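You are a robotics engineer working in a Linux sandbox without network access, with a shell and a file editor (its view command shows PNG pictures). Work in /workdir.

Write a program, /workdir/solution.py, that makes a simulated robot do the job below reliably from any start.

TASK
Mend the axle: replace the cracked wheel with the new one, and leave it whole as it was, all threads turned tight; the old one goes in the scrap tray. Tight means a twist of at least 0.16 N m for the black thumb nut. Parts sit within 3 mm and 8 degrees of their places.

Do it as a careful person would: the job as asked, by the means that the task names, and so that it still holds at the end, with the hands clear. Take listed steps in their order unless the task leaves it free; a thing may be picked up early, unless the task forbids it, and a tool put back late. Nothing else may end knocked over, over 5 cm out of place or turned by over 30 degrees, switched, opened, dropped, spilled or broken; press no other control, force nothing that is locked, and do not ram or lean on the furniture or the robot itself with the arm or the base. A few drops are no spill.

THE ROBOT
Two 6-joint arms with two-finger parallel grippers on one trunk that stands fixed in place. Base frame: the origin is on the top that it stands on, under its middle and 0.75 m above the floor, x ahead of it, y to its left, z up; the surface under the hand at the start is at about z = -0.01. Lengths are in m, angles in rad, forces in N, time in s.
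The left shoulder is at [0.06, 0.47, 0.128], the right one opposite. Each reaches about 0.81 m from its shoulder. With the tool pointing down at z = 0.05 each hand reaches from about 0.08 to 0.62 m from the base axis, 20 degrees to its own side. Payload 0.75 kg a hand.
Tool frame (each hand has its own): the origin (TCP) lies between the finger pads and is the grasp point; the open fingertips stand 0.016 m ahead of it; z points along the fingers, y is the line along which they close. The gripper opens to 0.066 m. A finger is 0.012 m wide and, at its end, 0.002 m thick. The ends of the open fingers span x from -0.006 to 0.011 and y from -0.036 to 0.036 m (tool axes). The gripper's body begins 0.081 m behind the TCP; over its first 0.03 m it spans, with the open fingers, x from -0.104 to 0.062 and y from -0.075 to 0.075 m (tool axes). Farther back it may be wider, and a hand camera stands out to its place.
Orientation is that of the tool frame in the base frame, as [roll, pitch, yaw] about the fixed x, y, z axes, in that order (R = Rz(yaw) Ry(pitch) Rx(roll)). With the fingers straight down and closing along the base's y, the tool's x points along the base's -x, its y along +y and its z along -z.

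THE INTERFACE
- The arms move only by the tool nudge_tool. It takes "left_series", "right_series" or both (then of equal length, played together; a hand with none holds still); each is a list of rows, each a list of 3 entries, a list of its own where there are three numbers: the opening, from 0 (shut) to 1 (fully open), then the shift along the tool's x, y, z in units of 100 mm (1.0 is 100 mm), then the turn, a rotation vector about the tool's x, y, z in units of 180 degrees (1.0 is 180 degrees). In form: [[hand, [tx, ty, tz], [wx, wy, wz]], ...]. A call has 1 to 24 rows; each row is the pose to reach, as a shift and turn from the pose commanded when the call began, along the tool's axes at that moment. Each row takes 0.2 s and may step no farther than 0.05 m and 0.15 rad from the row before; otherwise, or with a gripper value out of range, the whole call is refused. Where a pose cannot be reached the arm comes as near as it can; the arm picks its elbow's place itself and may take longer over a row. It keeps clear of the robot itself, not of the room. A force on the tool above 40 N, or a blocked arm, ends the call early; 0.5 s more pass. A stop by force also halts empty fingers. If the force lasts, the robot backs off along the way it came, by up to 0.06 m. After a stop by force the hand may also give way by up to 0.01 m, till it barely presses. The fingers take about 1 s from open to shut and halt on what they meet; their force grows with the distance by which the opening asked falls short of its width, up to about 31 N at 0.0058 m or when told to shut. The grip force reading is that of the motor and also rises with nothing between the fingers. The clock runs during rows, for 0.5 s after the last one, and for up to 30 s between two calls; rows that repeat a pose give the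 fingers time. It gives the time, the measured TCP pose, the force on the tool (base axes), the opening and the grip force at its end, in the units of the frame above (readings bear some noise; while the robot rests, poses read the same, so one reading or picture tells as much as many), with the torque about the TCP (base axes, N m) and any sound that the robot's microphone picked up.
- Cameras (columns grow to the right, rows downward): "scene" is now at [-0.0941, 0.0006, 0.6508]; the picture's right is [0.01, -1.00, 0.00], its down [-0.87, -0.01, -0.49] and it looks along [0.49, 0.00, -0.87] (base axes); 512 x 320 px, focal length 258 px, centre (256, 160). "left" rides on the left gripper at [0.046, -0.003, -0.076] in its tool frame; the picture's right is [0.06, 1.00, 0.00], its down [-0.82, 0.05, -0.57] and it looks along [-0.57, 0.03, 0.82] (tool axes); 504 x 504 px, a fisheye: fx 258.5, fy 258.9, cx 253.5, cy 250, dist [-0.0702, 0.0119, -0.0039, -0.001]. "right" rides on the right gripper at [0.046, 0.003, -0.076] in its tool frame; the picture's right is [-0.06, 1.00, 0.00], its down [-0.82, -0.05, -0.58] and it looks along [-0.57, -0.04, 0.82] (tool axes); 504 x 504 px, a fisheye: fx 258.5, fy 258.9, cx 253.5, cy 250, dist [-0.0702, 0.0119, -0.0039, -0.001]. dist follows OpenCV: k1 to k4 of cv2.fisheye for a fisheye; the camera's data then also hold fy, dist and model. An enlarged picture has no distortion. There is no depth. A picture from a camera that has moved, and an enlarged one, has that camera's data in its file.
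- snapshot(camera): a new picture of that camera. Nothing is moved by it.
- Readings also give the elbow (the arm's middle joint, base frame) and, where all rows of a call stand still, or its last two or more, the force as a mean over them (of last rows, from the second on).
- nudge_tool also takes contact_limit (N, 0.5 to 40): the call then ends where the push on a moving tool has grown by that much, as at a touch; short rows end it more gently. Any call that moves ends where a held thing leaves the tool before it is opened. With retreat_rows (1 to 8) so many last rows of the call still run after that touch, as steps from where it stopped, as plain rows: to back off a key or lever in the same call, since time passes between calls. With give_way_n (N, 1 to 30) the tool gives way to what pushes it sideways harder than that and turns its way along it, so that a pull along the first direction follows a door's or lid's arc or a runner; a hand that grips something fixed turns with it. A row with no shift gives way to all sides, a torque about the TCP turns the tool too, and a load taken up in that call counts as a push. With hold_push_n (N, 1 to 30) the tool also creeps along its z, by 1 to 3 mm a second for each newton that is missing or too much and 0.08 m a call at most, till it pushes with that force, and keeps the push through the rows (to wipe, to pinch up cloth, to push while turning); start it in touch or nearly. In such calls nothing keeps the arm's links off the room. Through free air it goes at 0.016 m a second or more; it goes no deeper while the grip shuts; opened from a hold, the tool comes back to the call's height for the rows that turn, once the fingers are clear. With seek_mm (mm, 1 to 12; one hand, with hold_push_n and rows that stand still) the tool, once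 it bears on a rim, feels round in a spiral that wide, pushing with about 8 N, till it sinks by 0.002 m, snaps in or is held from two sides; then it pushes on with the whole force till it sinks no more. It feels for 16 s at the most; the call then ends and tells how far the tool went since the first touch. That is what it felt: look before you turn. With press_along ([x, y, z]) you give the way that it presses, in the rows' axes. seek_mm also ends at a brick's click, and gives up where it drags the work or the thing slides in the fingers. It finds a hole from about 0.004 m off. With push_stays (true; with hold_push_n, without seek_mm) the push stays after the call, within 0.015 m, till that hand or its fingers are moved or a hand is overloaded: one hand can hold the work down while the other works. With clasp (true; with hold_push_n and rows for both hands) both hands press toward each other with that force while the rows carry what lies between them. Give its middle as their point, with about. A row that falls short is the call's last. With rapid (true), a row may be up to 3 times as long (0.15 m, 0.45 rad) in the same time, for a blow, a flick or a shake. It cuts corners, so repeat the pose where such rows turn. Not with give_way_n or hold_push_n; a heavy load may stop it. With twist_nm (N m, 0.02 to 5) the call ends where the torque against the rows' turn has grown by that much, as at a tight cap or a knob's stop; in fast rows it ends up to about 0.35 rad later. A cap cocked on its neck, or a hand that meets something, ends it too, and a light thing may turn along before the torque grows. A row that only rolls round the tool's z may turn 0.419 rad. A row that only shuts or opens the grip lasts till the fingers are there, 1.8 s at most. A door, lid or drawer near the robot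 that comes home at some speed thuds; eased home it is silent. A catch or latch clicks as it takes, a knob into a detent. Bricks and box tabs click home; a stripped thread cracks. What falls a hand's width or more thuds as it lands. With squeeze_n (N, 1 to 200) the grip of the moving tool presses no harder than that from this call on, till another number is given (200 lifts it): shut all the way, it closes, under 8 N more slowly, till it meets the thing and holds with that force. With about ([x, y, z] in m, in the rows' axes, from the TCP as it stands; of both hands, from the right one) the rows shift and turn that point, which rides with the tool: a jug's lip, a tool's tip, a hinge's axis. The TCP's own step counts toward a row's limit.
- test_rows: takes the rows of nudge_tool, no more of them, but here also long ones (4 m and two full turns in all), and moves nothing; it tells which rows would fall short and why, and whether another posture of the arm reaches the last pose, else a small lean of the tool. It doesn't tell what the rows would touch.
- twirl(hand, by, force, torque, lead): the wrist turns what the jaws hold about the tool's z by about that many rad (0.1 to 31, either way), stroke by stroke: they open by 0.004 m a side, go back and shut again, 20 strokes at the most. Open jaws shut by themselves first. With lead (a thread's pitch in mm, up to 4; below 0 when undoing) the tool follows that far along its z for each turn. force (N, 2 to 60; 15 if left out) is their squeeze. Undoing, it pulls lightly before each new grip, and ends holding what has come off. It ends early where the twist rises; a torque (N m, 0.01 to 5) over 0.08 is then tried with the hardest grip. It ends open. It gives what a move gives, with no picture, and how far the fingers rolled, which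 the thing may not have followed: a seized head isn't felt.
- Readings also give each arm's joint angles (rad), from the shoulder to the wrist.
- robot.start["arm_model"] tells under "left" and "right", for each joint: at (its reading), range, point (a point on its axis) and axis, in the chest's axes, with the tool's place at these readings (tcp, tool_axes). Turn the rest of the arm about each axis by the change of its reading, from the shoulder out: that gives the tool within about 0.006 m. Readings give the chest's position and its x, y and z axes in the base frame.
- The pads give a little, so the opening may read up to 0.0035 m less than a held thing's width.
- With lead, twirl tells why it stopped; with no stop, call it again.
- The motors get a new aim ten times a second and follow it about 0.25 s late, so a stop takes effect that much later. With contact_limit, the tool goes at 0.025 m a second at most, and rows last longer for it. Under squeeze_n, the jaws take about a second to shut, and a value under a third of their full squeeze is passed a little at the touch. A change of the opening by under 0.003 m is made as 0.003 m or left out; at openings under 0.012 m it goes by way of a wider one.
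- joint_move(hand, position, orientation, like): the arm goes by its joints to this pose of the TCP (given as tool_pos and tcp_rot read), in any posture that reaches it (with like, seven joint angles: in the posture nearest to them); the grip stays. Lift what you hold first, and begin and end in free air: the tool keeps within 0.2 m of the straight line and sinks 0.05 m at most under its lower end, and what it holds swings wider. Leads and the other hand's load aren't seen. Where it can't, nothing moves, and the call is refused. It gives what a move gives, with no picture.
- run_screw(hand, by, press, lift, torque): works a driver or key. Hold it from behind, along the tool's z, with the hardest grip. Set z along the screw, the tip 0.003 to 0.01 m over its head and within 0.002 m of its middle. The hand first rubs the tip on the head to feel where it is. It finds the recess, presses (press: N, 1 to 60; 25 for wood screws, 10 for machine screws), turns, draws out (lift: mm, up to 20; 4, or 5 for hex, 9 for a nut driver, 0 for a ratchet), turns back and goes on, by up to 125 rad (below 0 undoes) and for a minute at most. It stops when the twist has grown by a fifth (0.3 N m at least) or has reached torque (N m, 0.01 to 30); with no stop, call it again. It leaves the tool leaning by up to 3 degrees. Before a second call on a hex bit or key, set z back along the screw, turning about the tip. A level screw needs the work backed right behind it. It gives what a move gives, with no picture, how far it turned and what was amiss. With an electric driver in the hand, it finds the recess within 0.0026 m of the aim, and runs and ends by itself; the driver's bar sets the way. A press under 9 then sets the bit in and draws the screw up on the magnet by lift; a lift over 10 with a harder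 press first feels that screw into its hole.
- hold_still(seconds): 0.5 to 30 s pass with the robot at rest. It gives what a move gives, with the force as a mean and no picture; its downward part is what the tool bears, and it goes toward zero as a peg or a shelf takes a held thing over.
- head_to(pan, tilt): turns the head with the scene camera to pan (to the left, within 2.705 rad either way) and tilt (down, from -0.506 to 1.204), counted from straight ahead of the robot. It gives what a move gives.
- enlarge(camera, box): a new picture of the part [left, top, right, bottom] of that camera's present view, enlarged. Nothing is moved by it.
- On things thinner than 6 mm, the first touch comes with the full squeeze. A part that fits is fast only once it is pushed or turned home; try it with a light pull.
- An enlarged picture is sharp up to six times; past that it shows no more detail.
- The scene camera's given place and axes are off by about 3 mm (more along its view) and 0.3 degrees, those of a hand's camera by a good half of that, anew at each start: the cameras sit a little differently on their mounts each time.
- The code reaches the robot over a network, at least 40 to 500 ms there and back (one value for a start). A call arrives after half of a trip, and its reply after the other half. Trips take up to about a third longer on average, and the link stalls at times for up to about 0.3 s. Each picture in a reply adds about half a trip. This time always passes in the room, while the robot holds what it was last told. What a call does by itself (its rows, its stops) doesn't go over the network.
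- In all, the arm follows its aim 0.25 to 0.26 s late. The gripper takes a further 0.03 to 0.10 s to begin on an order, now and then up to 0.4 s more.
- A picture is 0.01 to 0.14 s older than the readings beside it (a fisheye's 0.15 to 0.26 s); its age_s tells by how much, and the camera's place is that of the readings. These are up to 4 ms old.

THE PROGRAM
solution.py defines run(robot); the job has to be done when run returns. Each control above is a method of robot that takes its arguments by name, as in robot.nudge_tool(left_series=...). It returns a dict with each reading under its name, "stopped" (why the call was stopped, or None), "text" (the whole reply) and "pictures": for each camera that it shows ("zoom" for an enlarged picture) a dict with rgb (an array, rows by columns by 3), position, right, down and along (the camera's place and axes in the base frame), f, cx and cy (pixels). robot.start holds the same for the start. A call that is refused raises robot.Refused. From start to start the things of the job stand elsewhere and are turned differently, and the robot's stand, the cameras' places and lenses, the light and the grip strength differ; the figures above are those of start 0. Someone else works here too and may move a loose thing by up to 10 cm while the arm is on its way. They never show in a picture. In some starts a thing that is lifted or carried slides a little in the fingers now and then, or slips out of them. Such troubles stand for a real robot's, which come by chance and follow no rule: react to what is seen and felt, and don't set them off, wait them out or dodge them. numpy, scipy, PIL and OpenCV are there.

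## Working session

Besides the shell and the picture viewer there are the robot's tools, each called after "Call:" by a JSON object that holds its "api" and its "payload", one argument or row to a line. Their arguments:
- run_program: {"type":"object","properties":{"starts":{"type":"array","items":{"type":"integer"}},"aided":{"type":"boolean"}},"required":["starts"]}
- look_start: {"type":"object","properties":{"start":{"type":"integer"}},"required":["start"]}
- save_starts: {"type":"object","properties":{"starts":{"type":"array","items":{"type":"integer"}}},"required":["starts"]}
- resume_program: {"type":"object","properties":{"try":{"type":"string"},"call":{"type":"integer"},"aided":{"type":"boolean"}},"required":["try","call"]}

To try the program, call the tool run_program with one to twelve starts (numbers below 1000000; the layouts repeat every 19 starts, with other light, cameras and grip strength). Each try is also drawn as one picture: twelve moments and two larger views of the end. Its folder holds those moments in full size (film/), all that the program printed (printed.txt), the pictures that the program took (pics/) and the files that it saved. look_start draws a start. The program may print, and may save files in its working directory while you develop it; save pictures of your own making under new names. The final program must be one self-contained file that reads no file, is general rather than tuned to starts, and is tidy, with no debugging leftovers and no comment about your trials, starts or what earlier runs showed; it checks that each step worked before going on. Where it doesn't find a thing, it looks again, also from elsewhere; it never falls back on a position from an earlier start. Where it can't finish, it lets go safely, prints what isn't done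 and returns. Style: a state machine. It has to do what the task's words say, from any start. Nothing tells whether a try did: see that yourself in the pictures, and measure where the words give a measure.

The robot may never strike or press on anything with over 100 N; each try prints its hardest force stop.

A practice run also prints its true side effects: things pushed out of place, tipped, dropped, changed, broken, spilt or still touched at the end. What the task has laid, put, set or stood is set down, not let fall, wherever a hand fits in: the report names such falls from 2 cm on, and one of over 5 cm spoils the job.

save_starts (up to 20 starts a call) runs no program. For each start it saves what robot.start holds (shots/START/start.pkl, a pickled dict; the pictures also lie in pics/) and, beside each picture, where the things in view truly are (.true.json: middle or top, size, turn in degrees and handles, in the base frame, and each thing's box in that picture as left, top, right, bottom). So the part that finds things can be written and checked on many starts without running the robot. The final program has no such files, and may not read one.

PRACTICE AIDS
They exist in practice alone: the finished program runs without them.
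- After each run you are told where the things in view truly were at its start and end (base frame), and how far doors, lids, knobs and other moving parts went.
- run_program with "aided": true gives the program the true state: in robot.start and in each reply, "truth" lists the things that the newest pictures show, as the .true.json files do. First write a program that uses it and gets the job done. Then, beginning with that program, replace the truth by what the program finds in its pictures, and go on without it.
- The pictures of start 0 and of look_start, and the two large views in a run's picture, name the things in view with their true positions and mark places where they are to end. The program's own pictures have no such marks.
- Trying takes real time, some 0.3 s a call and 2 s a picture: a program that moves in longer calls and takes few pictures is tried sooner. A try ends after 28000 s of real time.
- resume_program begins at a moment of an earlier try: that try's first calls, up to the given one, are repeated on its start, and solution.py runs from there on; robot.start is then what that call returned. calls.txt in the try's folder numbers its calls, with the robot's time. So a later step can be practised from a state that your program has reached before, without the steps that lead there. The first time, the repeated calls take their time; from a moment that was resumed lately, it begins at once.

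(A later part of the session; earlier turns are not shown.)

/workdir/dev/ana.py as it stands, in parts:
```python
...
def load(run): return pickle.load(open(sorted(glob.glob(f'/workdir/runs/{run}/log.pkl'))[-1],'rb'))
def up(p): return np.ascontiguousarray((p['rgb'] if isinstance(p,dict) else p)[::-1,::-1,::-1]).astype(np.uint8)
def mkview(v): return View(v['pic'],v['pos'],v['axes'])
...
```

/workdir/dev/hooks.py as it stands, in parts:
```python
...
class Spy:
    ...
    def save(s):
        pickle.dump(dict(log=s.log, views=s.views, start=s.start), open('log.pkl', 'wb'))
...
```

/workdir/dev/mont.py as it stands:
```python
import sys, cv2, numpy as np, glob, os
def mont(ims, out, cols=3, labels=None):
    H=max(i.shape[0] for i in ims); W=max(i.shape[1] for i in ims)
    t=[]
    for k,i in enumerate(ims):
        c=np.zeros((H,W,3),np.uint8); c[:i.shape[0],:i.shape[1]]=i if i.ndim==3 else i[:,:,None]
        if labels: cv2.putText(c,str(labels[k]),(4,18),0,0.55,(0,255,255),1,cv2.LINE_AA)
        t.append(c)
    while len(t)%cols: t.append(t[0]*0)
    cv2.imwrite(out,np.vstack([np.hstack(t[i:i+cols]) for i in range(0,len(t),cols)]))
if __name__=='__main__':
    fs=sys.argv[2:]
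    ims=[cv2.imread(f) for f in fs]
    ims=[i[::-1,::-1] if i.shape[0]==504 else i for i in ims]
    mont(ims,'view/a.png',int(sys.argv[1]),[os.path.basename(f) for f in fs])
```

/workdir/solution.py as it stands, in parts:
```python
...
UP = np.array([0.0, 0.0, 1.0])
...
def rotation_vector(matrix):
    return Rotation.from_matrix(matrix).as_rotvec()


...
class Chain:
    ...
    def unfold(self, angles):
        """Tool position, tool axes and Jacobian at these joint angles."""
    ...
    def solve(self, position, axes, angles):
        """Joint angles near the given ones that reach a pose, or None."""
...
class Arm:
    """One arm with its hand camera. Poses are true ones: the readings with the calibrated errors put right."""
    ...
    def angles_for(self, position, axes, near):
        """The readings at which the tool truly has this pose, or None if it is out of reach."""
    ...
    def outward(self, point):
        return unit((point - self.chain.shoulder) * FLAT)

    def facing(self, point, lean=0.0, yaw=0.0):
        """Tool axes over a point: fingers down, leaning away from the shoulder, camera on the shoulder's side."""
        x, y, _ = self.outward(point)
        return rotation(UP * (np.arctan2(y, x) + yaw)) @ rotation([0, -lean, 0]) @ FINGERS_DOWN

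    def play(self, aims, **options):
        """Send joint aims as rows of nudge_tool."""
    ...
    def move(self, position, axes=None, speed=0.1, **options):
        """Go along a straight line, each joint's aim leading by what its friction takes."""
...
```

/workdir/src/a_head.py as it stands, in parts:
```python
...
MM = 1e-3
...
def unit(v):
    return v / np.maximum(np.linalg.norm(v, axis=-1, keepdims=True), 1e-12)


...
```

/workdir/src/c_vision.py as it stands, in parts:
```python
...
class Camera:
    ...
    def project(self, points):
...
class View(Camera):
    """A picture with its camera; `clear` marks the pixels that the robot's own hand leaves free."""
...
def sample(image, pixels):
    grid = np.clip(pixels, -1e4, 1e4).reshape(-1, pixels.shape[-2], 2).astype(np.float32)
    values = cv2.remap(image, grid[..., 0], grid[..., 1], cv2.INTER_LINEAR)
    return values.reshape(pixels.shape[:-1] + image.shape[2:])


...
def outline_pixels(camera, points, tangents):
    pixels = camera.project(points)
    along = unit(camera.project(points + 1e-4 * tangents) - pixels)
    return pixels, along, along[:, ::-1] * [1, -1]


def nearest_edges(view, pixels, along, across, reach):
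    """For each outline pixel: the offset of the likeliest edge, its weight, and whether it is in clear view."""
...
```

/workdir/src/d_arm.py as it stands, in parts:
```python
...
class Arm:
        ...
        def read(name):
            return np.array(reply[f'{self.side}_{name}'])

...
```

View /workdir/view/a.png

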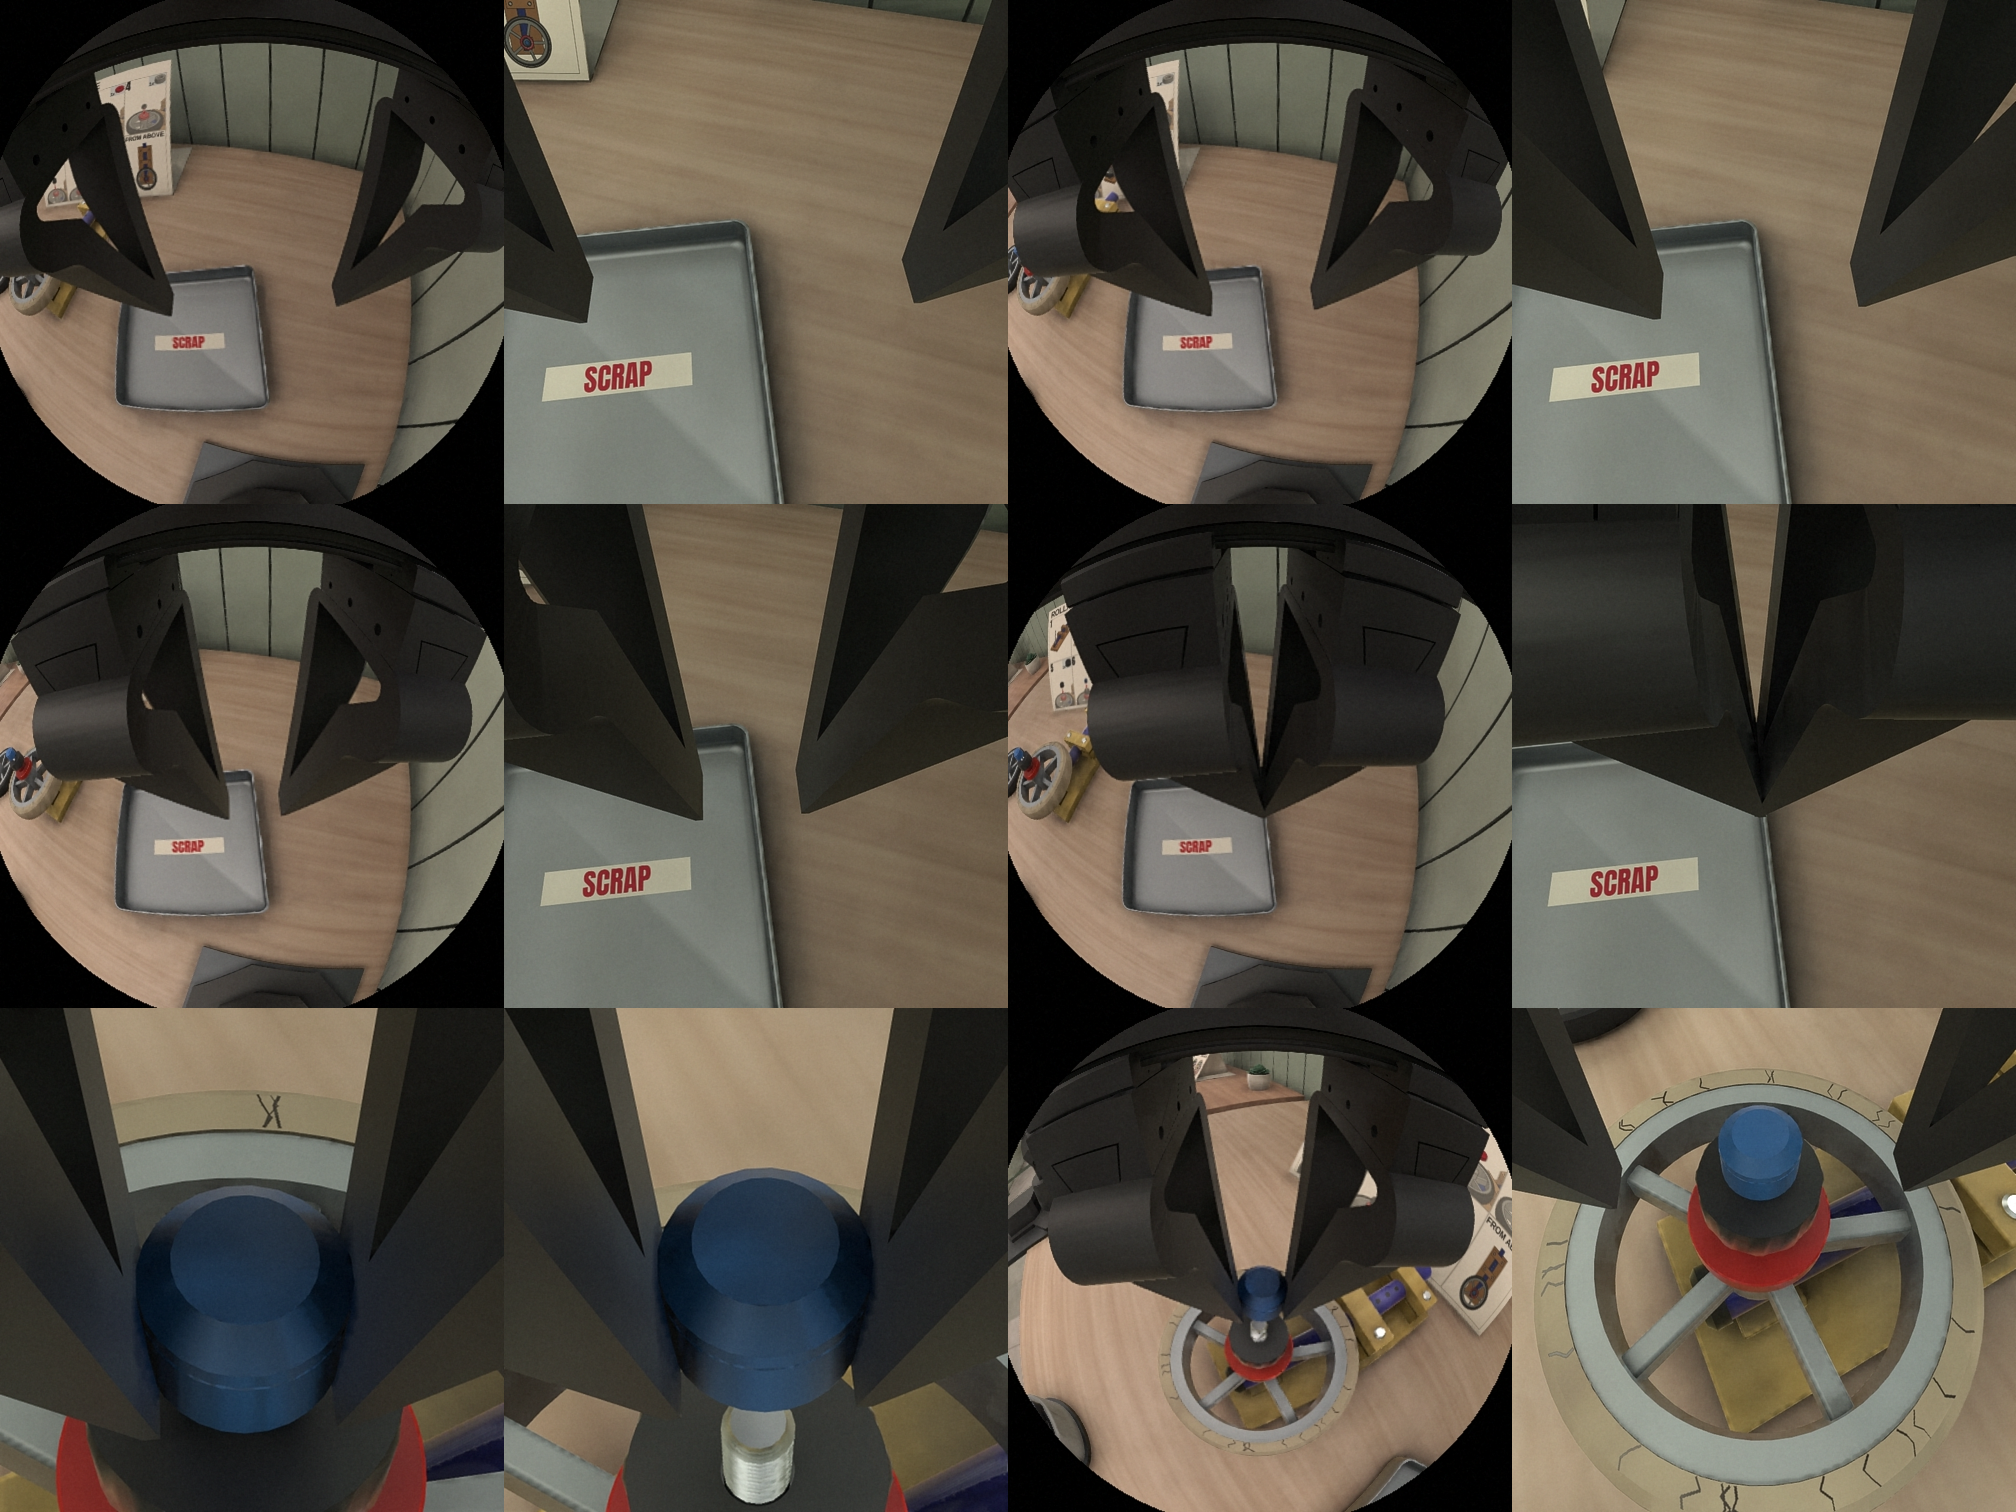

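```bash
cd /workdir && cat > dev/e6.py <<'E'

def run(robot):
    robot = Spy(robot); res = []
    try:
        arms = {h: Arm(robot, h) for h in ('left', 'right')}
        for a in arms.values():
            p = np.array([0.27, 0.40 * a.sign, 0.26]); a.move(p, a.facing(p))
        a = arms['right']; rng = np.random.default_rng(1)
        for k in range(12):
            p = np.array([0.28, -0.05, 0.2]) + rng.uniform(-1, 1, 3) * [0.04, 0.04, 0.01]; R = a.facing(p)
            side = rng.uniform(-1, 1, 3) * [0.04, 0.04, 0]
            for var in 'ABCDE':
                a.move(p + 0.03 * UP + side, R); a.move(p + 0.03 * UP, R); a.move(p + 0.004 * UP, R)
                for it in range(8):
                    here, ax = a.pose
                    res.append((var, k, it, *(here - p), *rotation_vector(ax @ R.T), *a.outward(p)))
                    dq = a.angles_for(p, R, a.angles) - a.angles
                    J = a.chain.unfold(a.angles)[2]; e = p - here
                    if var == 'A': a.move(p, R)
                    if var == 'B': a.play([a.aim + dq * [1.2, 0.8, 0.6, 0.6, 0.6, 1]])
                    if var == 'C':
                        d = np.linalg.solve(J, np.r_[0, 0, 0.8 * e[2], 0, 0, 0]); d[3:5] += 0.8 * np.linalg.solve(J[:2, 3:5], e[:2])
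                        a.play([a.aim + d])
                    if var == 'D': a.play([a.aim + np.linalg.solve(J, np.r_[0.8 * e, 0, 0, 0])])
                    if var == 'E':
                        d = a.aim + np.linalg.solve(J, np.r_[0.7 * e, 0, 0, 0]); a.play([d + [0, 0, 0, 0, 0, 0.012], d])
    finally:
        robot.save(); pickle.dump(res, open('res.pkl', 'wb'))
E
cat src/[a-d]*.py dev/hooks.py dev/e6.py > solution.py
```

```text
(no output)
```

Call:
{"api": "run_program", "payload": {
  "starts": [13],
  "aided": true
}}

```text
start 13: the program ran to its end; ended at 631 s after 662 calls; force stops 0; side effects: none; picture: runs/010_start13/film.png
truly, at the start (base frame, m): new wheel middle [0.255, 0.277, 0.014], turned -38.0 degrees; red dust shield middle [0.28, -0.003, 0.1], turned -92.0 degrees; black thumb nut middle [0.28, -0.003, 0.122], turned -92.0 degrees; blue axle cap middle [0.28, -0.003, 0.142], turned -92.0 degrees; cracked wheel middle [0.28, -0.003, 0.074], turned -92.0 degrees; scrap tray top [0.297, -0.301, -0.003], turned -70.0 degrees; scrap tray middle [0.297, -0.301, 0.009], turned -70.0 degrees; wheel leaflet middle [0.618, 0.074, 0.126], turned -78.0 degrees
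truly, at the end (base frame, m): new wheel middle [0.255, 0.277, 0.014], turned -38.0 degrees; red dust shield middle [0.28, -0.003, 0.1], turned -92.0 degrees; black thumb nut middle [0.28, -0.003, 0.122], turned -92.0 degrees; blue axle cap middle [0.28, -0.003, 0.142], turned -92.0 degrees; cracked wheel middle [0.28, -0.003, 0.074], turned -92.0 degrees; scrap tray top [0.297, -0.301, -0.003], turned -70.0 degrees; scrap tray middle [0.297, -0.301, 0.009], turned -70.0 degrees; wheel leaflet middle [0.618, 0.074, 0.126], turned -78.0 degrees
```

```bash
cd /workdir && cat > /tmp/a.py <<'E'
exec(open('dev/ana.py').read())
res=pickle.load(open(glob.glob('runs/010*/res.pkl')[0],'rb'))
for var in 'ABCDE':
    X=np.array([r[3:] for r in res if r[0]==var]).reshape(12,8,-1)
    e=X[...,:3]*1e3; u=X[...,6:9]; rad=(e*u).sum(-1); tan=(e*np.cross(UP,u)).sum(-1)
    print(var,'rad rms',np.sqrt((rad**2).mean(0)),'tan',np.sqrt((tan**2).mean(0)),'z',np.sqrt((e[...,2]**2).mean(0)),'tilt',np.sqrt((X[...,3:5]**2).sum(-1).mean(0))*1e3)
    lat=np.hypot(rad,tan); ok=(lat<0.6)&(abs(e[...,2])<1.0)
    print('   first hit',[int(o.argmax()) if o.any() else -1 for o in ok], 'mean0',rad[:,0].mean(),tan[:,0].mean(),e[:,0,2].mean())
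    for k in range(3): print('    ',rad[k],tan[k],e[k,:,2])
E
python /tmp/a.py
```

```text
A rad rms [2.69 0.9  1.79 1.31 0.75 1.07 1.2  1.09] tan [1.38 0.99 0.86 0.8  0.88 0.78 0.63 0.69] z [4.58 1.21 1.59 1.56 1.81 1.67 1.47 1.15] tilt [4.23 3.87 6.94 4.57 5.77 6.49 7.07 6.94]
   first hit [-1, 1, -1, -1, -1, 4, -1, -1, 1, 1, -1, -1] mean0 1.970536731968119 0.11468310579246893 4.165791977169799
     [ 0.92  0.09 -0.37 -0.82  0.11 -2.08  0.4   2.37] [ 2.61  0.87 -0.24 -0.23 -1.45 -1.29  0.69  0.53] [ 4.42  3.32 -3.38 -2.88  2.02  2.22  1.92  1.12]
     [ 0.96  0.42 -1.91 -0.72 -0.45  0.46  1.9   0.82] [ 0.47  0.39 -0.19  0.17  0.1  -0.06 -0.13 -0.08] [ 4.51  0.01 -0.59  1.21  2.11  1.01  0.61  0.11]
     [ 2.99  0.22 -2.81 -1.33 -0.35  2.15  0.62 -0.63] [ 1.92  1.95 -0.78 -0.64 -0.85 -1.23  0.15  0.23] [ 2.94 -0.86 -1.06  1.74  3.24  2.84  1.64 -2.26]
B rad rms [2.52 1.14 1.05 0.54 0.91 1.53 0.86 0.72] tan [0.71 0.72 0.9  1.07 1.   0.68 0.76 0.93] z [4.74 2.58 1.9  1.79 1.47 2.1  2.19 1.52] tilt [5.57 5.41 4.64 5.29 6.52 4.93 5.76 5.33]
   first hit [-1, -1, -1, -1, 3, 5, 4, -1, -1, -1, 4, -1] mean0 1.9433142353651143 -0.36057201646950426 4.415776356227176
     [-0.56 -0.32 -0.04 -0.57 -1.69 -1.45 -1.23 -0.78] [-1.44  0.56  1.37  1.55  1.57 -0.54 -1.21 -1.22] [ 5.12  3.12  0.02 -0.08  0.12  2.12  2.02  2.02]
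     [ 1.38  0.56 -1.31 -1.53 -1.53 -0.71 -0.13  0.18] [ 0.15 -0.23 -0.41 -0.43 -0.43 -0.64 -0.64 -0.57] [2.61 1.41 1.01 1.01 1.01 1.51 1.51 1.61]
     [ 2.9   2.09  1.62 -0.03 -1.65 -1.89 -1.31 -0.55] [ 0.   -0.16  0.62  0.84  0.75  0.09  0.03  0.05] [5.64 0.54 0.94 0.14 0.14 0.14 1.64 2.94]
C rad rms [2.52 0.82 0.52 1.12 0.95 0.83 0.73 0.71] tan [0.82 0.55 0.35 0.42 0.81 0.49 0.38 0.44] z [5.12 1.07 0.9  0.87 0.64 0.59 0.73 0.97] tilt [ 7.36  7.74  8.88 12.56 12.16 11.4  10.53  9.93]
   first hit [1, 1, 3, 2, 2, 2, 6, 4, 6, 6, 2, 5] mean0 1.9800086865003468 -0.4821860177804236 4.507390617893357
     [ 0.48 -0.42 -0.55 -0.23 -0.45 -0.36 -1.12 -0.56] [-0.38 -0.37 -0.33  0.38  0.39  0.43  0.62 -0.77] [ 4.22  0.52  0.42 -0.68 -0.68 -0.58 -0.28  0.12]
     [ 4.11  0.23  0.15 -1.57 -1.79 -0.36 -0.36  1.8 ] [-0.91 -0.07 -0.13  0.02  0.    0.15  0.15  0.63] [ 0.61  0.21  0.21  0.51  0.41  0.61  0.61 -0.19]
     [ 2.81  0.58  0.49 -0.32 -0.41 -1.25 -0.72 -0.86] [-0.04  0.24  0.2   0.27  0.23  0.39  0.41  0.24] [ 2.14  1.04  1.04 -0.26 -0.36 -0.46 -0.46  0.64]
D rad rms [2.33 0.62 0.6  0.87 0.71 0.94 1.13 1.2 ] tan [1.1  0.68 0.42 0.47 0.48 0.67 0.73 0.79] z [5.02 2.7  2.55 0.82 1.39 1.75 2.05 2.26] tilt [5.69 4.83 7.36 7.71 5.74 5.44 4.49 6.2 ]
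   first hit [-1, 2, -1, -1, 2, -1, 2, 2, 2, 2, 2, 3] mean0 1.9724601660314358 0.20478961495243464 4.740859187683884
     [ 1.35 -0.05 -0.58 -0.8  -1.04 -1.35 -0.47  1.81] [ 1.04  0.7   0.88  0.88 -0.01 -0.05 -0.73 -1.07] [ 4.32  0.62 -0.08 -0.08 -0.38 -0.38  4.62  4.82]
     [ 2.55  0.66  0.22  0.13  0.13  0.3  -0.6  -0.73] [0.14 0.18 0.15 0.1  0.1  0.2  0.36 0.17] [ 4.01  0.81 -0.49 -0.59 -0.59  0.81 -0.19 -0.19]
     [ 2.6   1.11 -1.09 -1.87 -1.02  0.09  2.29  1.27] [-1.02  0.05  0.02  0.76  0.83  0.57  0.82  0.9 ] [ 8.44 -6.46 -6.66  0.04  3.44  4.94  2.94 -4.06]
E rad rms [2.57 1.23 0.62 1.24 1.13 1.19 1.41 1.14] tan [0.98 0.53 0.51 0.57 0.6  0.71 0.71 0.81] z [5.4  2.11 2.6  2.1  1.9  2.13 2.21 2.23] tilt [7.27 3.51 4.38 8.89 7.93 9.17 8.34 7.85]
   first hit [-1, -1, 4, -1, 4, -1, -1, 2, 3, 1, 1, -1] mean0 1.928003086341984 -0.3781631599955133 4.940739700267852
     [ 0.29 -0.56 -0.68 -0.9  -1.17  1.83  0.93  0.88] [-1.14 -0.77 -0.28 -0.05  0.49  0.49  0.06 -0.08] [ 5.92  1.22  0.92  1.22  4.02  3.42 -1.68 -2.98]
     [ 3.72  0.78 -0.37 -1.28 -2.1  -1.45 -0.92  1.84] [ 0.72  0.37 -1.02 -0.86 -1.23 -1.54 -1.46 -1.21] [ 2.51  1.51 -0.39 -0.49 -0.29  3.61  4.21  4.31]
     [ 3.52  0.93  0.58  0.58 -0.45 -0.45 -1.39 -1.84] [0.07 0.19 0.24 0.24 0.32 0.32 0.21 0.22] [ 5.24 -1.36 -0.96 -0.96 -0.86 -0.86 -0.76  0.14]
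```

```bash
cd /workdir && cat > /tmp/a.py <<'E'
exec(open('dev/ana.py').read())
L=load('007*')
ims=[]
for side in ('left','right'):
  V=[v for v in L['views'] if v['tag'] in('fingers',) and v['side']==side][:8]
  for v in V[:6]:
    view=mkview(v); g=view.image.max(2)
    m=(g<75).astype(np.uint8)
    cs,_=cv2.findContours(m,cv2.RETR_LIST,cv2.CHAIN_APPROX_NONE)
    im=up(np.clip(v['pic']['rgb']*1.5,0,255))
    for c in cs:
        if len(c)<200: continue
        ap=cv2.approxPolyDP(c,1.5,True)[:,0]
        for q in ap:
            u=(503-int(q[0]),503-int(q[1])); cv2.circle(im,u,2,(0,0,255),-1)
        if v['pic'].get('model')!='fisheye': print(side,v['width'],v['pic']['f'],ap.tolist())
    ims.append(im)
mont(ims,'view/a.png',cols=4)
E
python /tmp/a.py
```

```text
left 0.0659 486.2 [[424, 202], [413, 240], [413, 247], [493, 488], [484, 491], [364, 503], [470, 503], [470, 499], [495, 499], [497, 503], [503, 503], [503, 225], [439, 204]]
left 0.0659 486.2 [[181, 0], [146, 0], [164, 34], [171, 57], [174, 84], [172, 106], [167, 123], [157, 141], [138, 160], [124, 168], [104, 174], [72, 174], [49, 168], [32, 160], [0, 137], [0, 150], [37, 174], [59, 181], [62, 184], [0, 198], [0, 456], [11, 434], [11, 430], [16, 424], [23, 401], [29, 392], [43, 353], [95, 230], [96, 222], [91, 188], [123, 183], [154, 169], [182, 141], [189, 130], [197, 110], [201, 90], [199, 55], [194, 31], [182, 7]]
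left 0.0659 486.2 [[49, 0], [60, 28], [61, 38], [67, 39], [76, 36], [80, 40], [81, 50], [92, 70], [93, 85], [73, 106], [69, 137], [65, 148], [58, 153], [52, 152], [49, 149], [50, 131], [55, 107], [45, 102], [35, 93], [27, 73], [0, 70], [0, 116], [20, 134], [43, 149], [61, 156], [86, 158], [122, 144], [140, 132], [128, 125], [93, 95], [96, 84], [104, 86], [133, 108], [146, 123], [148, 122], [156, 90], [152, 54], [145, 33], [140, 25], [102, 55], [92, 59], [84, 50], [84, 47], [94, 37], [86, 34], [77, 24], [75, 19], [76, 8], [71, 0]]
left 0.0659 486.2 [[0, 0], [0, 51], [24, 51], [23, 48], [13, 42], [19, 25], [22, 24], [23, 26], [25, 23], [24, 16], [30, 12], [34, 18], [34, 24], [41, 27], [31, 0]]
left 0.04 486.2 [[361, 198], [352, 243], [413, 495], [409, 499], [366, 503], [503, 503], [503, 408], [494, 396], [495, 394], [503, 401], [503, 248], [372, 200]]
left 0.04 486.2 [[156, 185], [142, 186], [0, 224], [0, 503], [74, 503], [158, 235], [159, 219]]
left 0.04 486.2 [[180, 0], [146, 0], [160, 24], [168, 45], [173, 68], [174, 85], [172, 105], [166, 125], [159, 138], [144, 155], [116, 171], [84, 175], [67, 173], [40, 164], [15, 149], [0, 136], [0, 150], [38, 174], [60, 182], [80, 186], [108, 186], [122, 183], [138, 177], [155, 167], [182, 140], [196, 110], [200, 91], [199, 60], [196, 42], [190, 22]]
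left 0.04 486.2 [[50, 0], [62, 38], [79, 36], [82, 39], [82, 51], [94, 70], [92, 74], [94, 76], [93, 86], [90, 91], [74, 104], [70, 134], [64, 150], [59, 153], [52, 152], [49, 149], [54, 106], [42, 100], [35, 93], [27, 73], [0, 70], [0, 115], [35, 144], [59, 155], [86, 158], [92, 152], [108, 148], [111, 145], [92, 141], [93, 137], [88, 128], [92, 122], [98, 122], [98, 125], [102, 127], [100, 131], [107, 134], [113, 131], [112, 127], [115, 125], [128, 133], [117, 141], [118, 144], [139, 133], [93, 95], [94, 85], [96, 83], [101, 84], [115, 93], [147, 122], [154, 102], [155, 74], [152, 73], [151, 77], [146, 81], [151, 89], [147, 92], [146, 96], [133, 94], [132, 90], [120, 81], [120, 78], [128, 71], [132, 64], [143, 58], [153, 62], [152, 55], [140, 25], [103, 54], [92, 59], [83, 49], [91, 38], [83, 33], [75, 23], [70, 1]]
left 0.02 486.2 [[311, 195], [305, 242], [349, 503], [497, 503], [497, 499], [503, 498], [503, 490], [489, 490], [457, 436], [462, 434], [503, 445], [503, 273], [319, 196]]
left 0.02 486.2 [[206, 188], [199, 188], [0, 253], [0, 460], [2, 452], [13, 432], [24, 425], [35, 425], [13, 456], [4, 473], [0, 476], [0, 503], [144, 503], [178, 355], [182, 348], [184, 331], [207, 235]]
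left 0.02 486.2 [[140, 29], [137, 28], [94, 61], [90, 61], [82, 54], [88, 66], [92, 86], [89, 92], [70, 108], [71, 119], [67, 140], [63, 150], [57, 155], [47, 152], [52, 108], [42, 103], [32, 93], [25, 75], [0, 73], [0, 119], [25, 141], [53, 156], [66, 159], [82, 160], [87, 156], [120, 146], [137, 136], [138, 134], [100, 106], [90, 94], [94, 86], [101, 88], [118, 99], [146, 124], [151, 112], [154, 84], [150, 56]]
left 0.02 486.2 [[177, 0], [142, 0], [163, 38], [172, 79], [171, 103], [165, 126], [156, 142], [145, 155], [130, 166], [111, 174], [95, 177], [78, 177], [43, 168], [22, 157], [1, 140], [0, 153], [21, 168], [57, 184], [85, 189], [107, 188], [130, 182], [150, 172], [161, 163], [185, 135], [196, 109], [199, 92], [195, 44], [186, 18], [177, 4]]
left 0.02 486.2 [[0, 0], [0, 53], [25, 53], [15, 50], [11, 40], [17, 29], [21, 25], [26, 24], [23, 21], [25, 15], [29, 14], [31, 16], [31, 23], [40, 31], [28, 0]]
right 0.0659 482.9 [[0, 227], [0, 503], [44, 503], [46, 501], [50, 503], [51, 498], [54, 501], [53, 503], [56, 501], [57, 503], [188, 503], [25, 478], [105, 243], [92, 201]]
right 0.0659 482.9 [[258, 225], [262, 275], [270, 281], [429, 265], [432, 268], [492, 416], [492, 421], [496, 425], [503, 442], [503, 196], [429, 181], [421, 182], [415, 228], [422, 243], [422, 248], [416, 250], [268, 263], [263, 258]]
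right 0.0659 482.9 [[230, 0], [239, 83], [243, 99], [246, 139], [251, 166], [251, 179], [255, 198], [242, 97], [233, 0]]
right 0.0659 482.9 [[216, 0], [216, 37], [223, 69], [222, 84], [226, 93], [226, 107], [230, 125], [230, 146], [236, 171], [236, 190], [239, 196], [241, 222], [246, 244], [255, 267], [247, 186], [243, 168], [242, 145], [223, 0]]
right 0.04 482.9 [[156, 198], [148, 198], [0, 248], [0, 401], [38, 364], [40, 365], [0, 420], [0, 503], [190, 503], [105, 491], [102, 489], [164, 244], [164, 235]]
right 0.04 482.9 [[259, 222], [263, 275], [268, 280], [275, 281], [359, 271], [366, 273], [412, 424], [411, 437], [401, 462], [396, 483], [409, 446], [414, 439], [429, 478], [436, 503], [503, 503], [503, 219], [364, 185], [357, 185], [355, 187], [353, 232], [359, 249], [359, 255], [268, 263], [264, 259]]
right 0.04 482.9 [[217, 0], [217, 33], [220, 50], [223, 55], [224, 85], [231, 124], [230, 137], [237, 167], [237, 185], [240, 194], [243, 225], [247, 236], [247, 245], [255, 265], [252, 224], [243, 164], [242, 141], [224, 0]]
right 0.02 482.9 [[204, 194], [189, 198], [0, 271], [0, 426], [58, 415], [65, 416], [26, 477], [0, 474], [0, 503], [195, 503], [167, 499], [164, 496], [211, 242], [207, 202]]
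right 0.02 482.9 [[231, 0], [245, 127], [260, 235], [263, 275], [275, 282], [293, 278], [315, 278], [341, 388], [365, 503], [503, 503], [503, 236], [492, 241], [481, 240], [315, 188], [306, 188], [305, 233], [310, 258], [272, 263], [267, 261], [264, 257], [265, 248], [257, 201], [235, 2]]
right 0.02 482.9 [[212, 0], [215, 5], [213, 37], [219, 53], [219, 82], [224, 90], [224, 108], [228, 125], [228, 152], [234, 166], [235, 190], [239, 203], [239, 224], [243, 230], [251, 263], [257, 270], [225, 0]]
```

View /workdir/view/a.png

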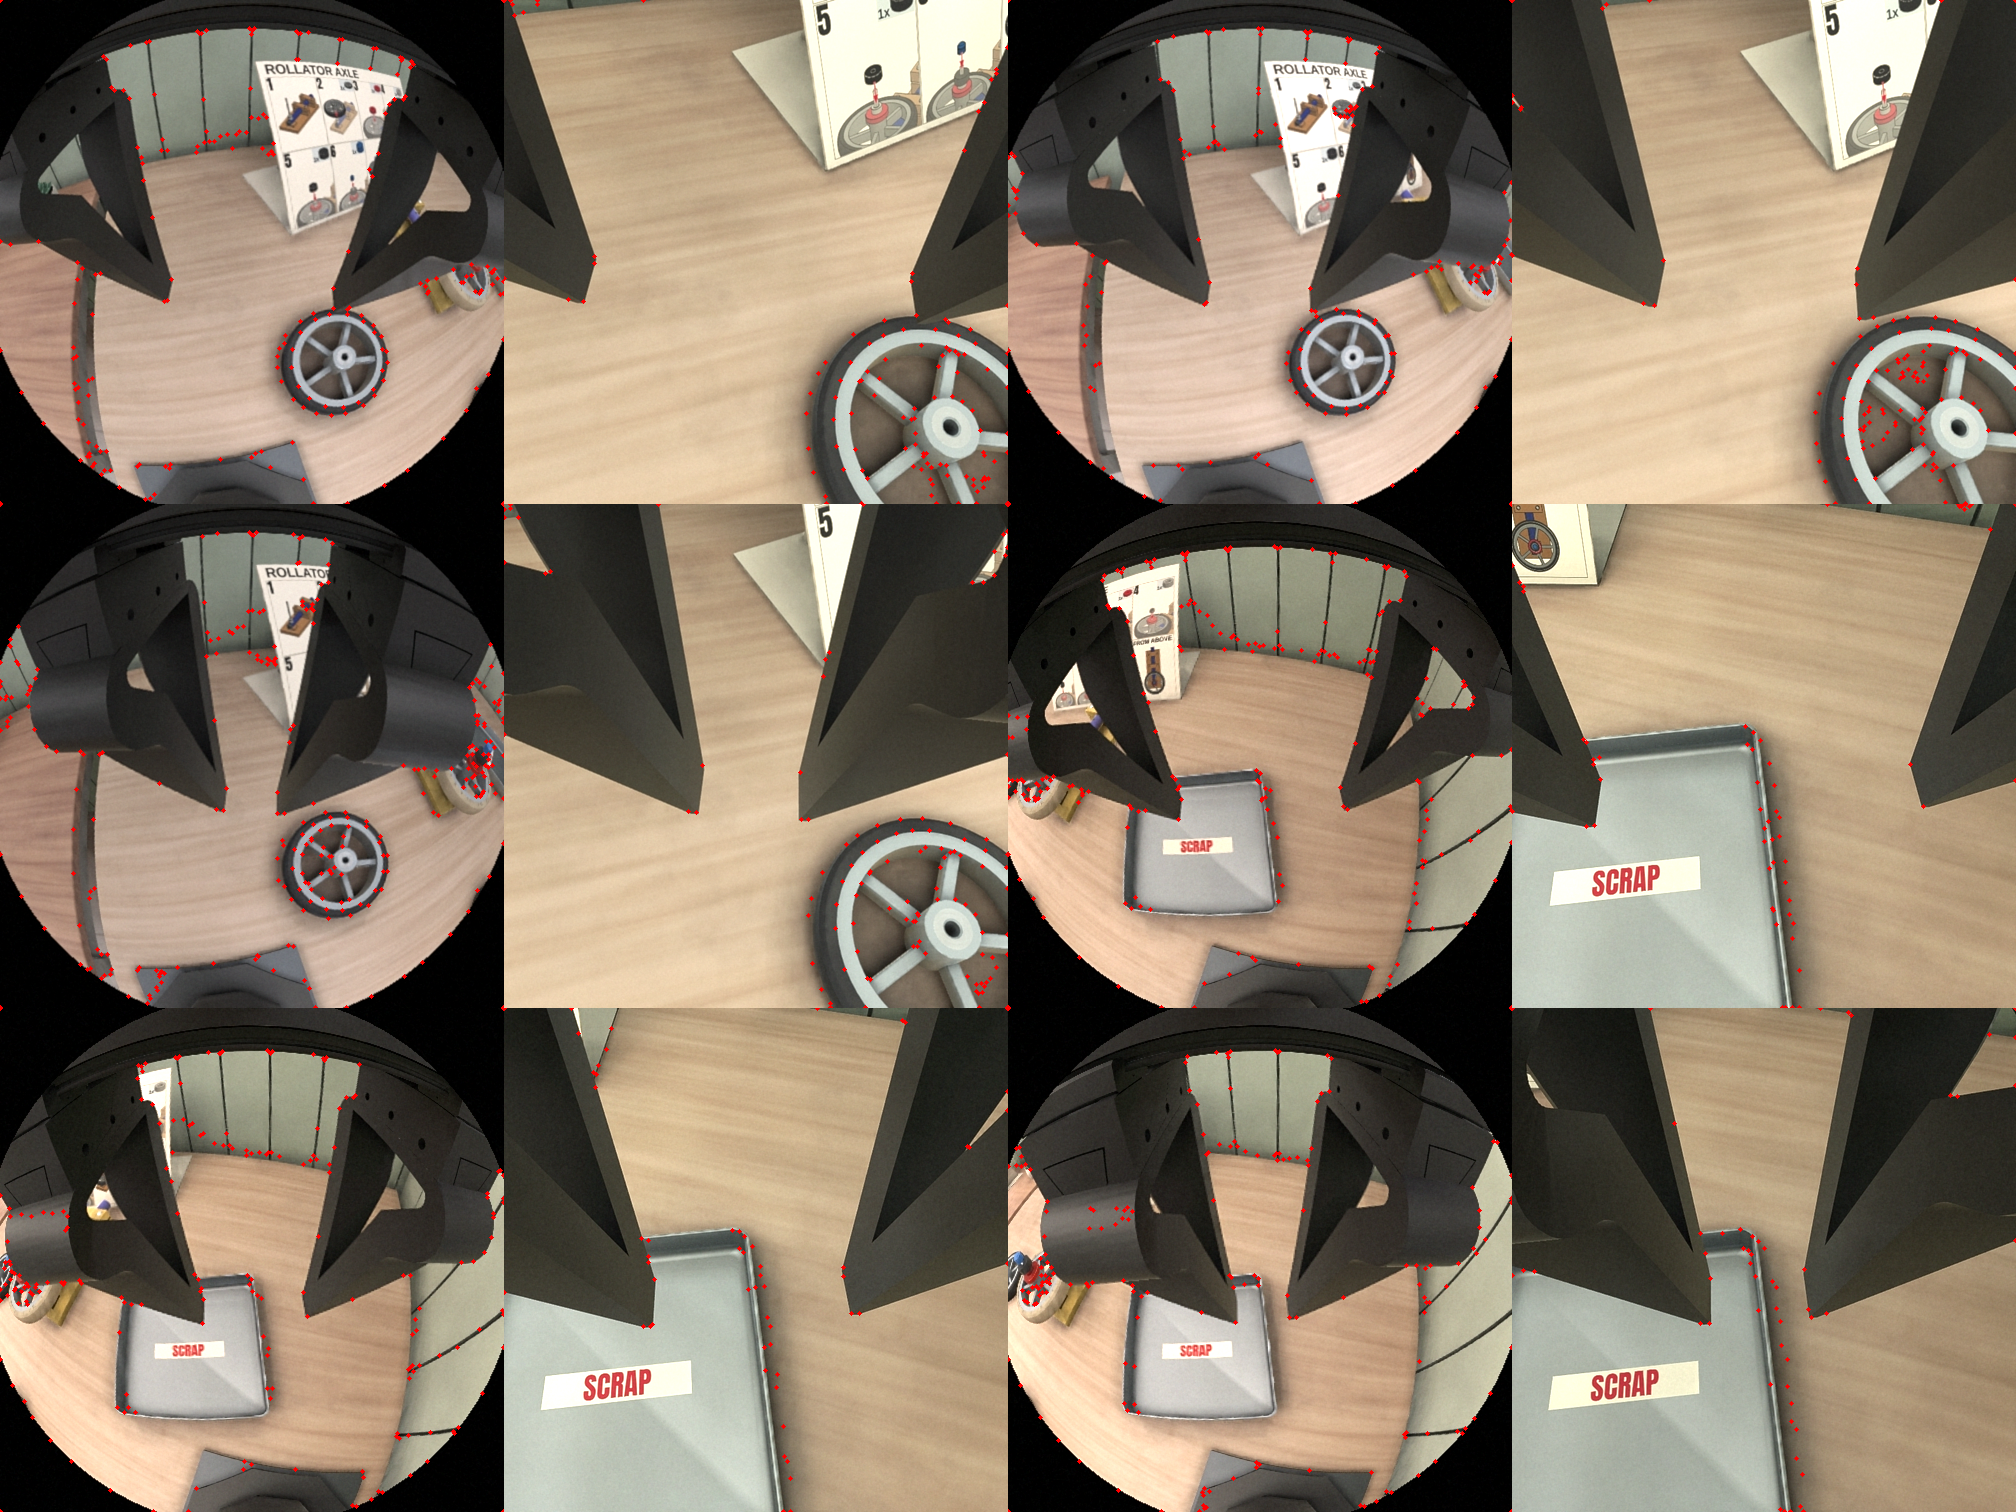

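```bash
cd /workdir && cat > /tmp/a.py <<'E'
exec(open('dev/ana.py').read())
L=load('007*')
def toolview(v):
    p,R=v['pose']; return View(v['pic'],R.T@(v['pos']-p),v['axes']@R)
V={s:[v for v in L['views'] if v['tag'] in('fingers',) and v['side']==s][:8] for s in('left','right')}
def tri(side,obs,flip=True):
    # obs: (view index, sign, u, v)
    def f(x):
        r=[]
        for i,s,u,w in obs:
            v=V[side][i]; P=np.array([x[0],s*(v['width']/2+x[1])+x[3],x[2]])
            r+=list(toolview_c[side][i].project(P)-((503-u,503-w) if flip else (u,w)))
        return np.r_[r,x[3]*300]
    r=least_squares(f,[0,0,0,0]); return r.x*1e3,np.abs(r.fun).max()
toolview_c={s:[toolview(v) for v in V[s]] for s in V}
print('A left',tri('left',[(1,1,424,202),(1,-1,91,188),(3,1,361,198),(3,-1,156,185),(5,1,311,195),(5,-1,206,188)][:1]+[(3,1,361,198),(3,-1,156,185),(5,1,311,195),(5,-1,206,188)],False))
print('A right',tri('right',[(1,1,421,182),(1,-1,92,201),(3,1,357,185),(3,-1,156,198),(5,1,306,188),(5,-1,204,194)],False))
print('B left',tri('left',[(1,1,413,244),(1,-1,96,226),(3,1,352,243),(3,-1,159,232),(5,1,305,242),(5,-1,207,235)],False))
print('B right',tri('right',[(1,1,415,228),(1,-1,105,243),(3,1,353,232),(3,-1,164,241),(5,1,305,233),(5,-1,211,240)],False))
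print('C',tri('right',[(0,1,116,92),(0,-1,376,104),(2,1,157,97),(2,-1,341,97),(4,1,189,90),(4,-1,308,92)]))
print('D',tri('right',[(0,1,22,262),(0,-1,480,248),(2,1,72,270),(2,-1,441,256),(4,1,127,277),(4,-1,390,265)]))
print('E',tri('right',[(2,1,12,255),(2,-1,490,238),(4,1,42,260),(4,-1,468,245),(6,1,92,268),(6,-1,428,250)]))
E
python /tmp/a.py
```

```text
A left (array([ 8.71,  0.53, 14.52,  0.23]), np.float64(0.9258444534567616))
A right (array([ 9.26,  0.32, 14.62, -0.09]), np.float64(0.8030089309485788))
B left (array([-0.88,  0.26, 13.33,  0.24]), np.float64(2.522698412813554))
B right (array([-0.5 ,  0.04, 13.98, -0.15]), np.float64(1.6583984521623734))
C (array([-26.24,   7.25, -56.33,  -0.73]), np.float64(13.001505859174756))
D (array([ 31.2 ,   6.58, -53.72,   1.08]), np.float64(12.056292518142698))
E (array([ 30.73,  22.18, -55.65,   0.32]), np.float64(10.470410104026683))
```

```bash
cd /workdir && cat > /tmp/a.py <<'E'
exec(open('dev/ana.py').read())
L=load('007*')
def toolview(v):
    p,R=v['pose']; return View(v['pic'],R.T@(v['pos']-p),v['axes']@R)
V=[(s,v['width'],toolview(v)) for s in('left','right') for v in [v for v in L['views'] if v['tag'] in('fingers',) and v['side']==s][:6]]
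G=np.array([[-13,2,-20],[-0.7,0.2,14],[9,0.2,14.5],[9,2,14.5],[14,14,-20.]])
def pts(G,w):
    P,T=[],[]
    for s in (1,-1):
        Q=(G*MM+[0,w/2,0])*[1,s,1]
        for i,n in ((0,16),(1,6),(3,16)):
            t=((np.arange(n)+1)/(n+1))[:,None]; P.append(Q[i]+t*(Q[i+1]-Q[i])); T.append(np.tile(unit(Q[i+1]-Q[i]),(n,1)))
    return np.vstack(P),np.vstack(T)
def dark_edges(view,px,ac,reach):
    st=np.arange(-reach,reach+.1,.5); prof=sample(view.image,px[:,None]+ac[:,None]*st[:,None]).sum(2)
    d=np.abs(prof[:,2:]-prof[:,:-2])*(np.minimum(prof[:,2:],prof[:,:-2])<330); return st[1:-1][d.argmax(1)],(d.max(1)>20)&(px.min(1)>reach)&(px.max(1)<503-reach)
x=np.r_[G.ravel(),np.zeros(3)]; x0=x.copy()
for reach in (30,20,12,8,4,3,2):
    obs=[]
    for s,w,view in V:
        P,T=pts(x[:15].reshape(5,3),w); P=P+x[15:]*MM*(1 if s=='left' else -1); px,al,ac=outline_pixels(view,P,T)
        off,wt=dark_edges(view,px,ac,reach) if reach>4 else nearest_edges(view,px,al,ac,reach)[:2]
        obs.append((px+ac*off[:,None],ac,wt))
    def f(x):
        r=[(x-x0)*np.r_[.01,.01,5,.1,.1,.1,.1,.1,1,1,1,1,.01,.01,5,.1,.1,.1]]
        for (s,w,view),(q,ac,wt) in zip(V,obs):
            r.append(((view.project(pts(x[:15].reshape(5,3),w)[0]+x[15:]*MM*(1 if s=='left' else -1))-q)*ac).sum(1)*wt)
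        return np.concatenate(r)
    r=least_squares(f,x,loss='cauchy',f_scale=max(.4,reach/5)); x=r.x
    print(reach,np.median(np.abs(r.fun)))
G=x[:15].reshape(5,3); print(G,x[15:])
ims=[]
for s,w,view in V:
    im=view.image.copy()
    for u in view.project(pts(G,w)[0]+x[15:]*MM*(1 if s=='left' else -1)): cv2.circle(im,tuple(np.round(u).astype(int)),1,(0,255,0),-1)
    ims.append(up(im))
mont(ims[:2]+ims[-2:],'view/a.png',cols=4)
# offsets on starts
class Rb: pass
out=[]
for f_ in sorted(glob.glob('shots/*/start.pkl')):
    rb=Rb(); rb.start=pickle.load(open(f_,'rb'))
    for s in ('left','right'):
        a=Arm(rb,s); view=View(rb.start['pictures'][s],a.mount,a.mount_axes); d=np.zeros(3)
        P,T=pts(G,a.width)
        for reach in (16,10,6,3,2,2):
            px,al,ac=outline_pixels(view,P-d,T); off,wt=dark_edges(view,px,ac,reach) if reach>4 else nearest_edges(view,px,al,ac,reach)[:2]
            q=px+ac*off[:,None]; r=least_squares(lambda d:((view.project(P-d)-q)*ac).sum(1)*wt,d,loss='cauchy',f_scale=max(.4,reach/5),x_scale=1e-3); d=r.x
        out.append(np.r_[d*1e3,np.median(np.abs(r.fun))]); 
        if len(out)<13 or '13' in f_: print(f_,s,out[-1],a.mount*1e3)
out=np.array(out); print(out.mean(0),out.std(0),out[::2].mean(0),out[1::2].mean(0),np.abs(out).max(0))
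E
python /tmp/a.py
```

```text
30 0.2455971544824189
20 0.1668994252661441
12 0.07603361000446493
8 0.035451899931292566
4 0.15726059820228738
3 0.15003788066670837
2 0.1486623043523315
[[-12.53   3.28 -20.  ]
 [ -0.4   -0.14  13.66]
 [  9.65  -0.03  14.01]
 [  9.2    1.89  14.49]
 [ 16.14  17.04 -20.  ]] [-0.01  0.15 -0.49]
shots/0/start.pkl left [ 0.31 -0.56 -1.11  0.2 ] [ 46.    -2.17 -76.71]
shots/0/start.pkl right [1.46 1.79 0.16 0.14] [ 47.1    2.97 -77.01]
shots/1/start.pkl left [ 2.12  0.36 -1.38  0.2 ] [ 45.97  -2.46 -77.01]
shots/1/start.pkl right [ 0.09 -0.66 -0.96  0.11] [ 47.12   2.7  -76.85]
shots/10/start.pkl left [ 2.34  0.23 -3.83  0.1 ] [ 46.2   -2.19 -76.91]
shots/10/start.pkl right [-0.1   0.46 -1.91  0.13] [ 47.24   2.76 -76.9 ]
shots/11/start.pkl left [-0.13  1.46 -4.23  0.09] [ 46.72  -2.48 -76.45]
shots/11/start.pkl right [ 0.42 -1.49 -4.73  0.11] [ 46.86   2.62 -76.71]
shots/12/start.pkl left [-0.8   0.21 -0.29  0.13] [ 46.36  -2.42 -76.7 ]
shots/12/start.pkl right [-0.6   1.72 -1.67  0.2 ] [ 47.25   2.61 -76.8 ]
shots/13/start.pkl left [1.11 0.14 0.41 0.11] [ 46.31  -2.32 -76.91]
shots/13/start.pkl right [-0.98  1.89 -1.3   0.1 ] [ 47.3    2.36 -77.3 ]
[ 0.85  0.09 -1.36  0.15] [1.49 1.19 1.66 0.05] [ 1.45 -0.28 -1.62  0.15] [ 0.25  0.46 -1.09  0.14] [3.8  3.37 4.8  0.31]
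```

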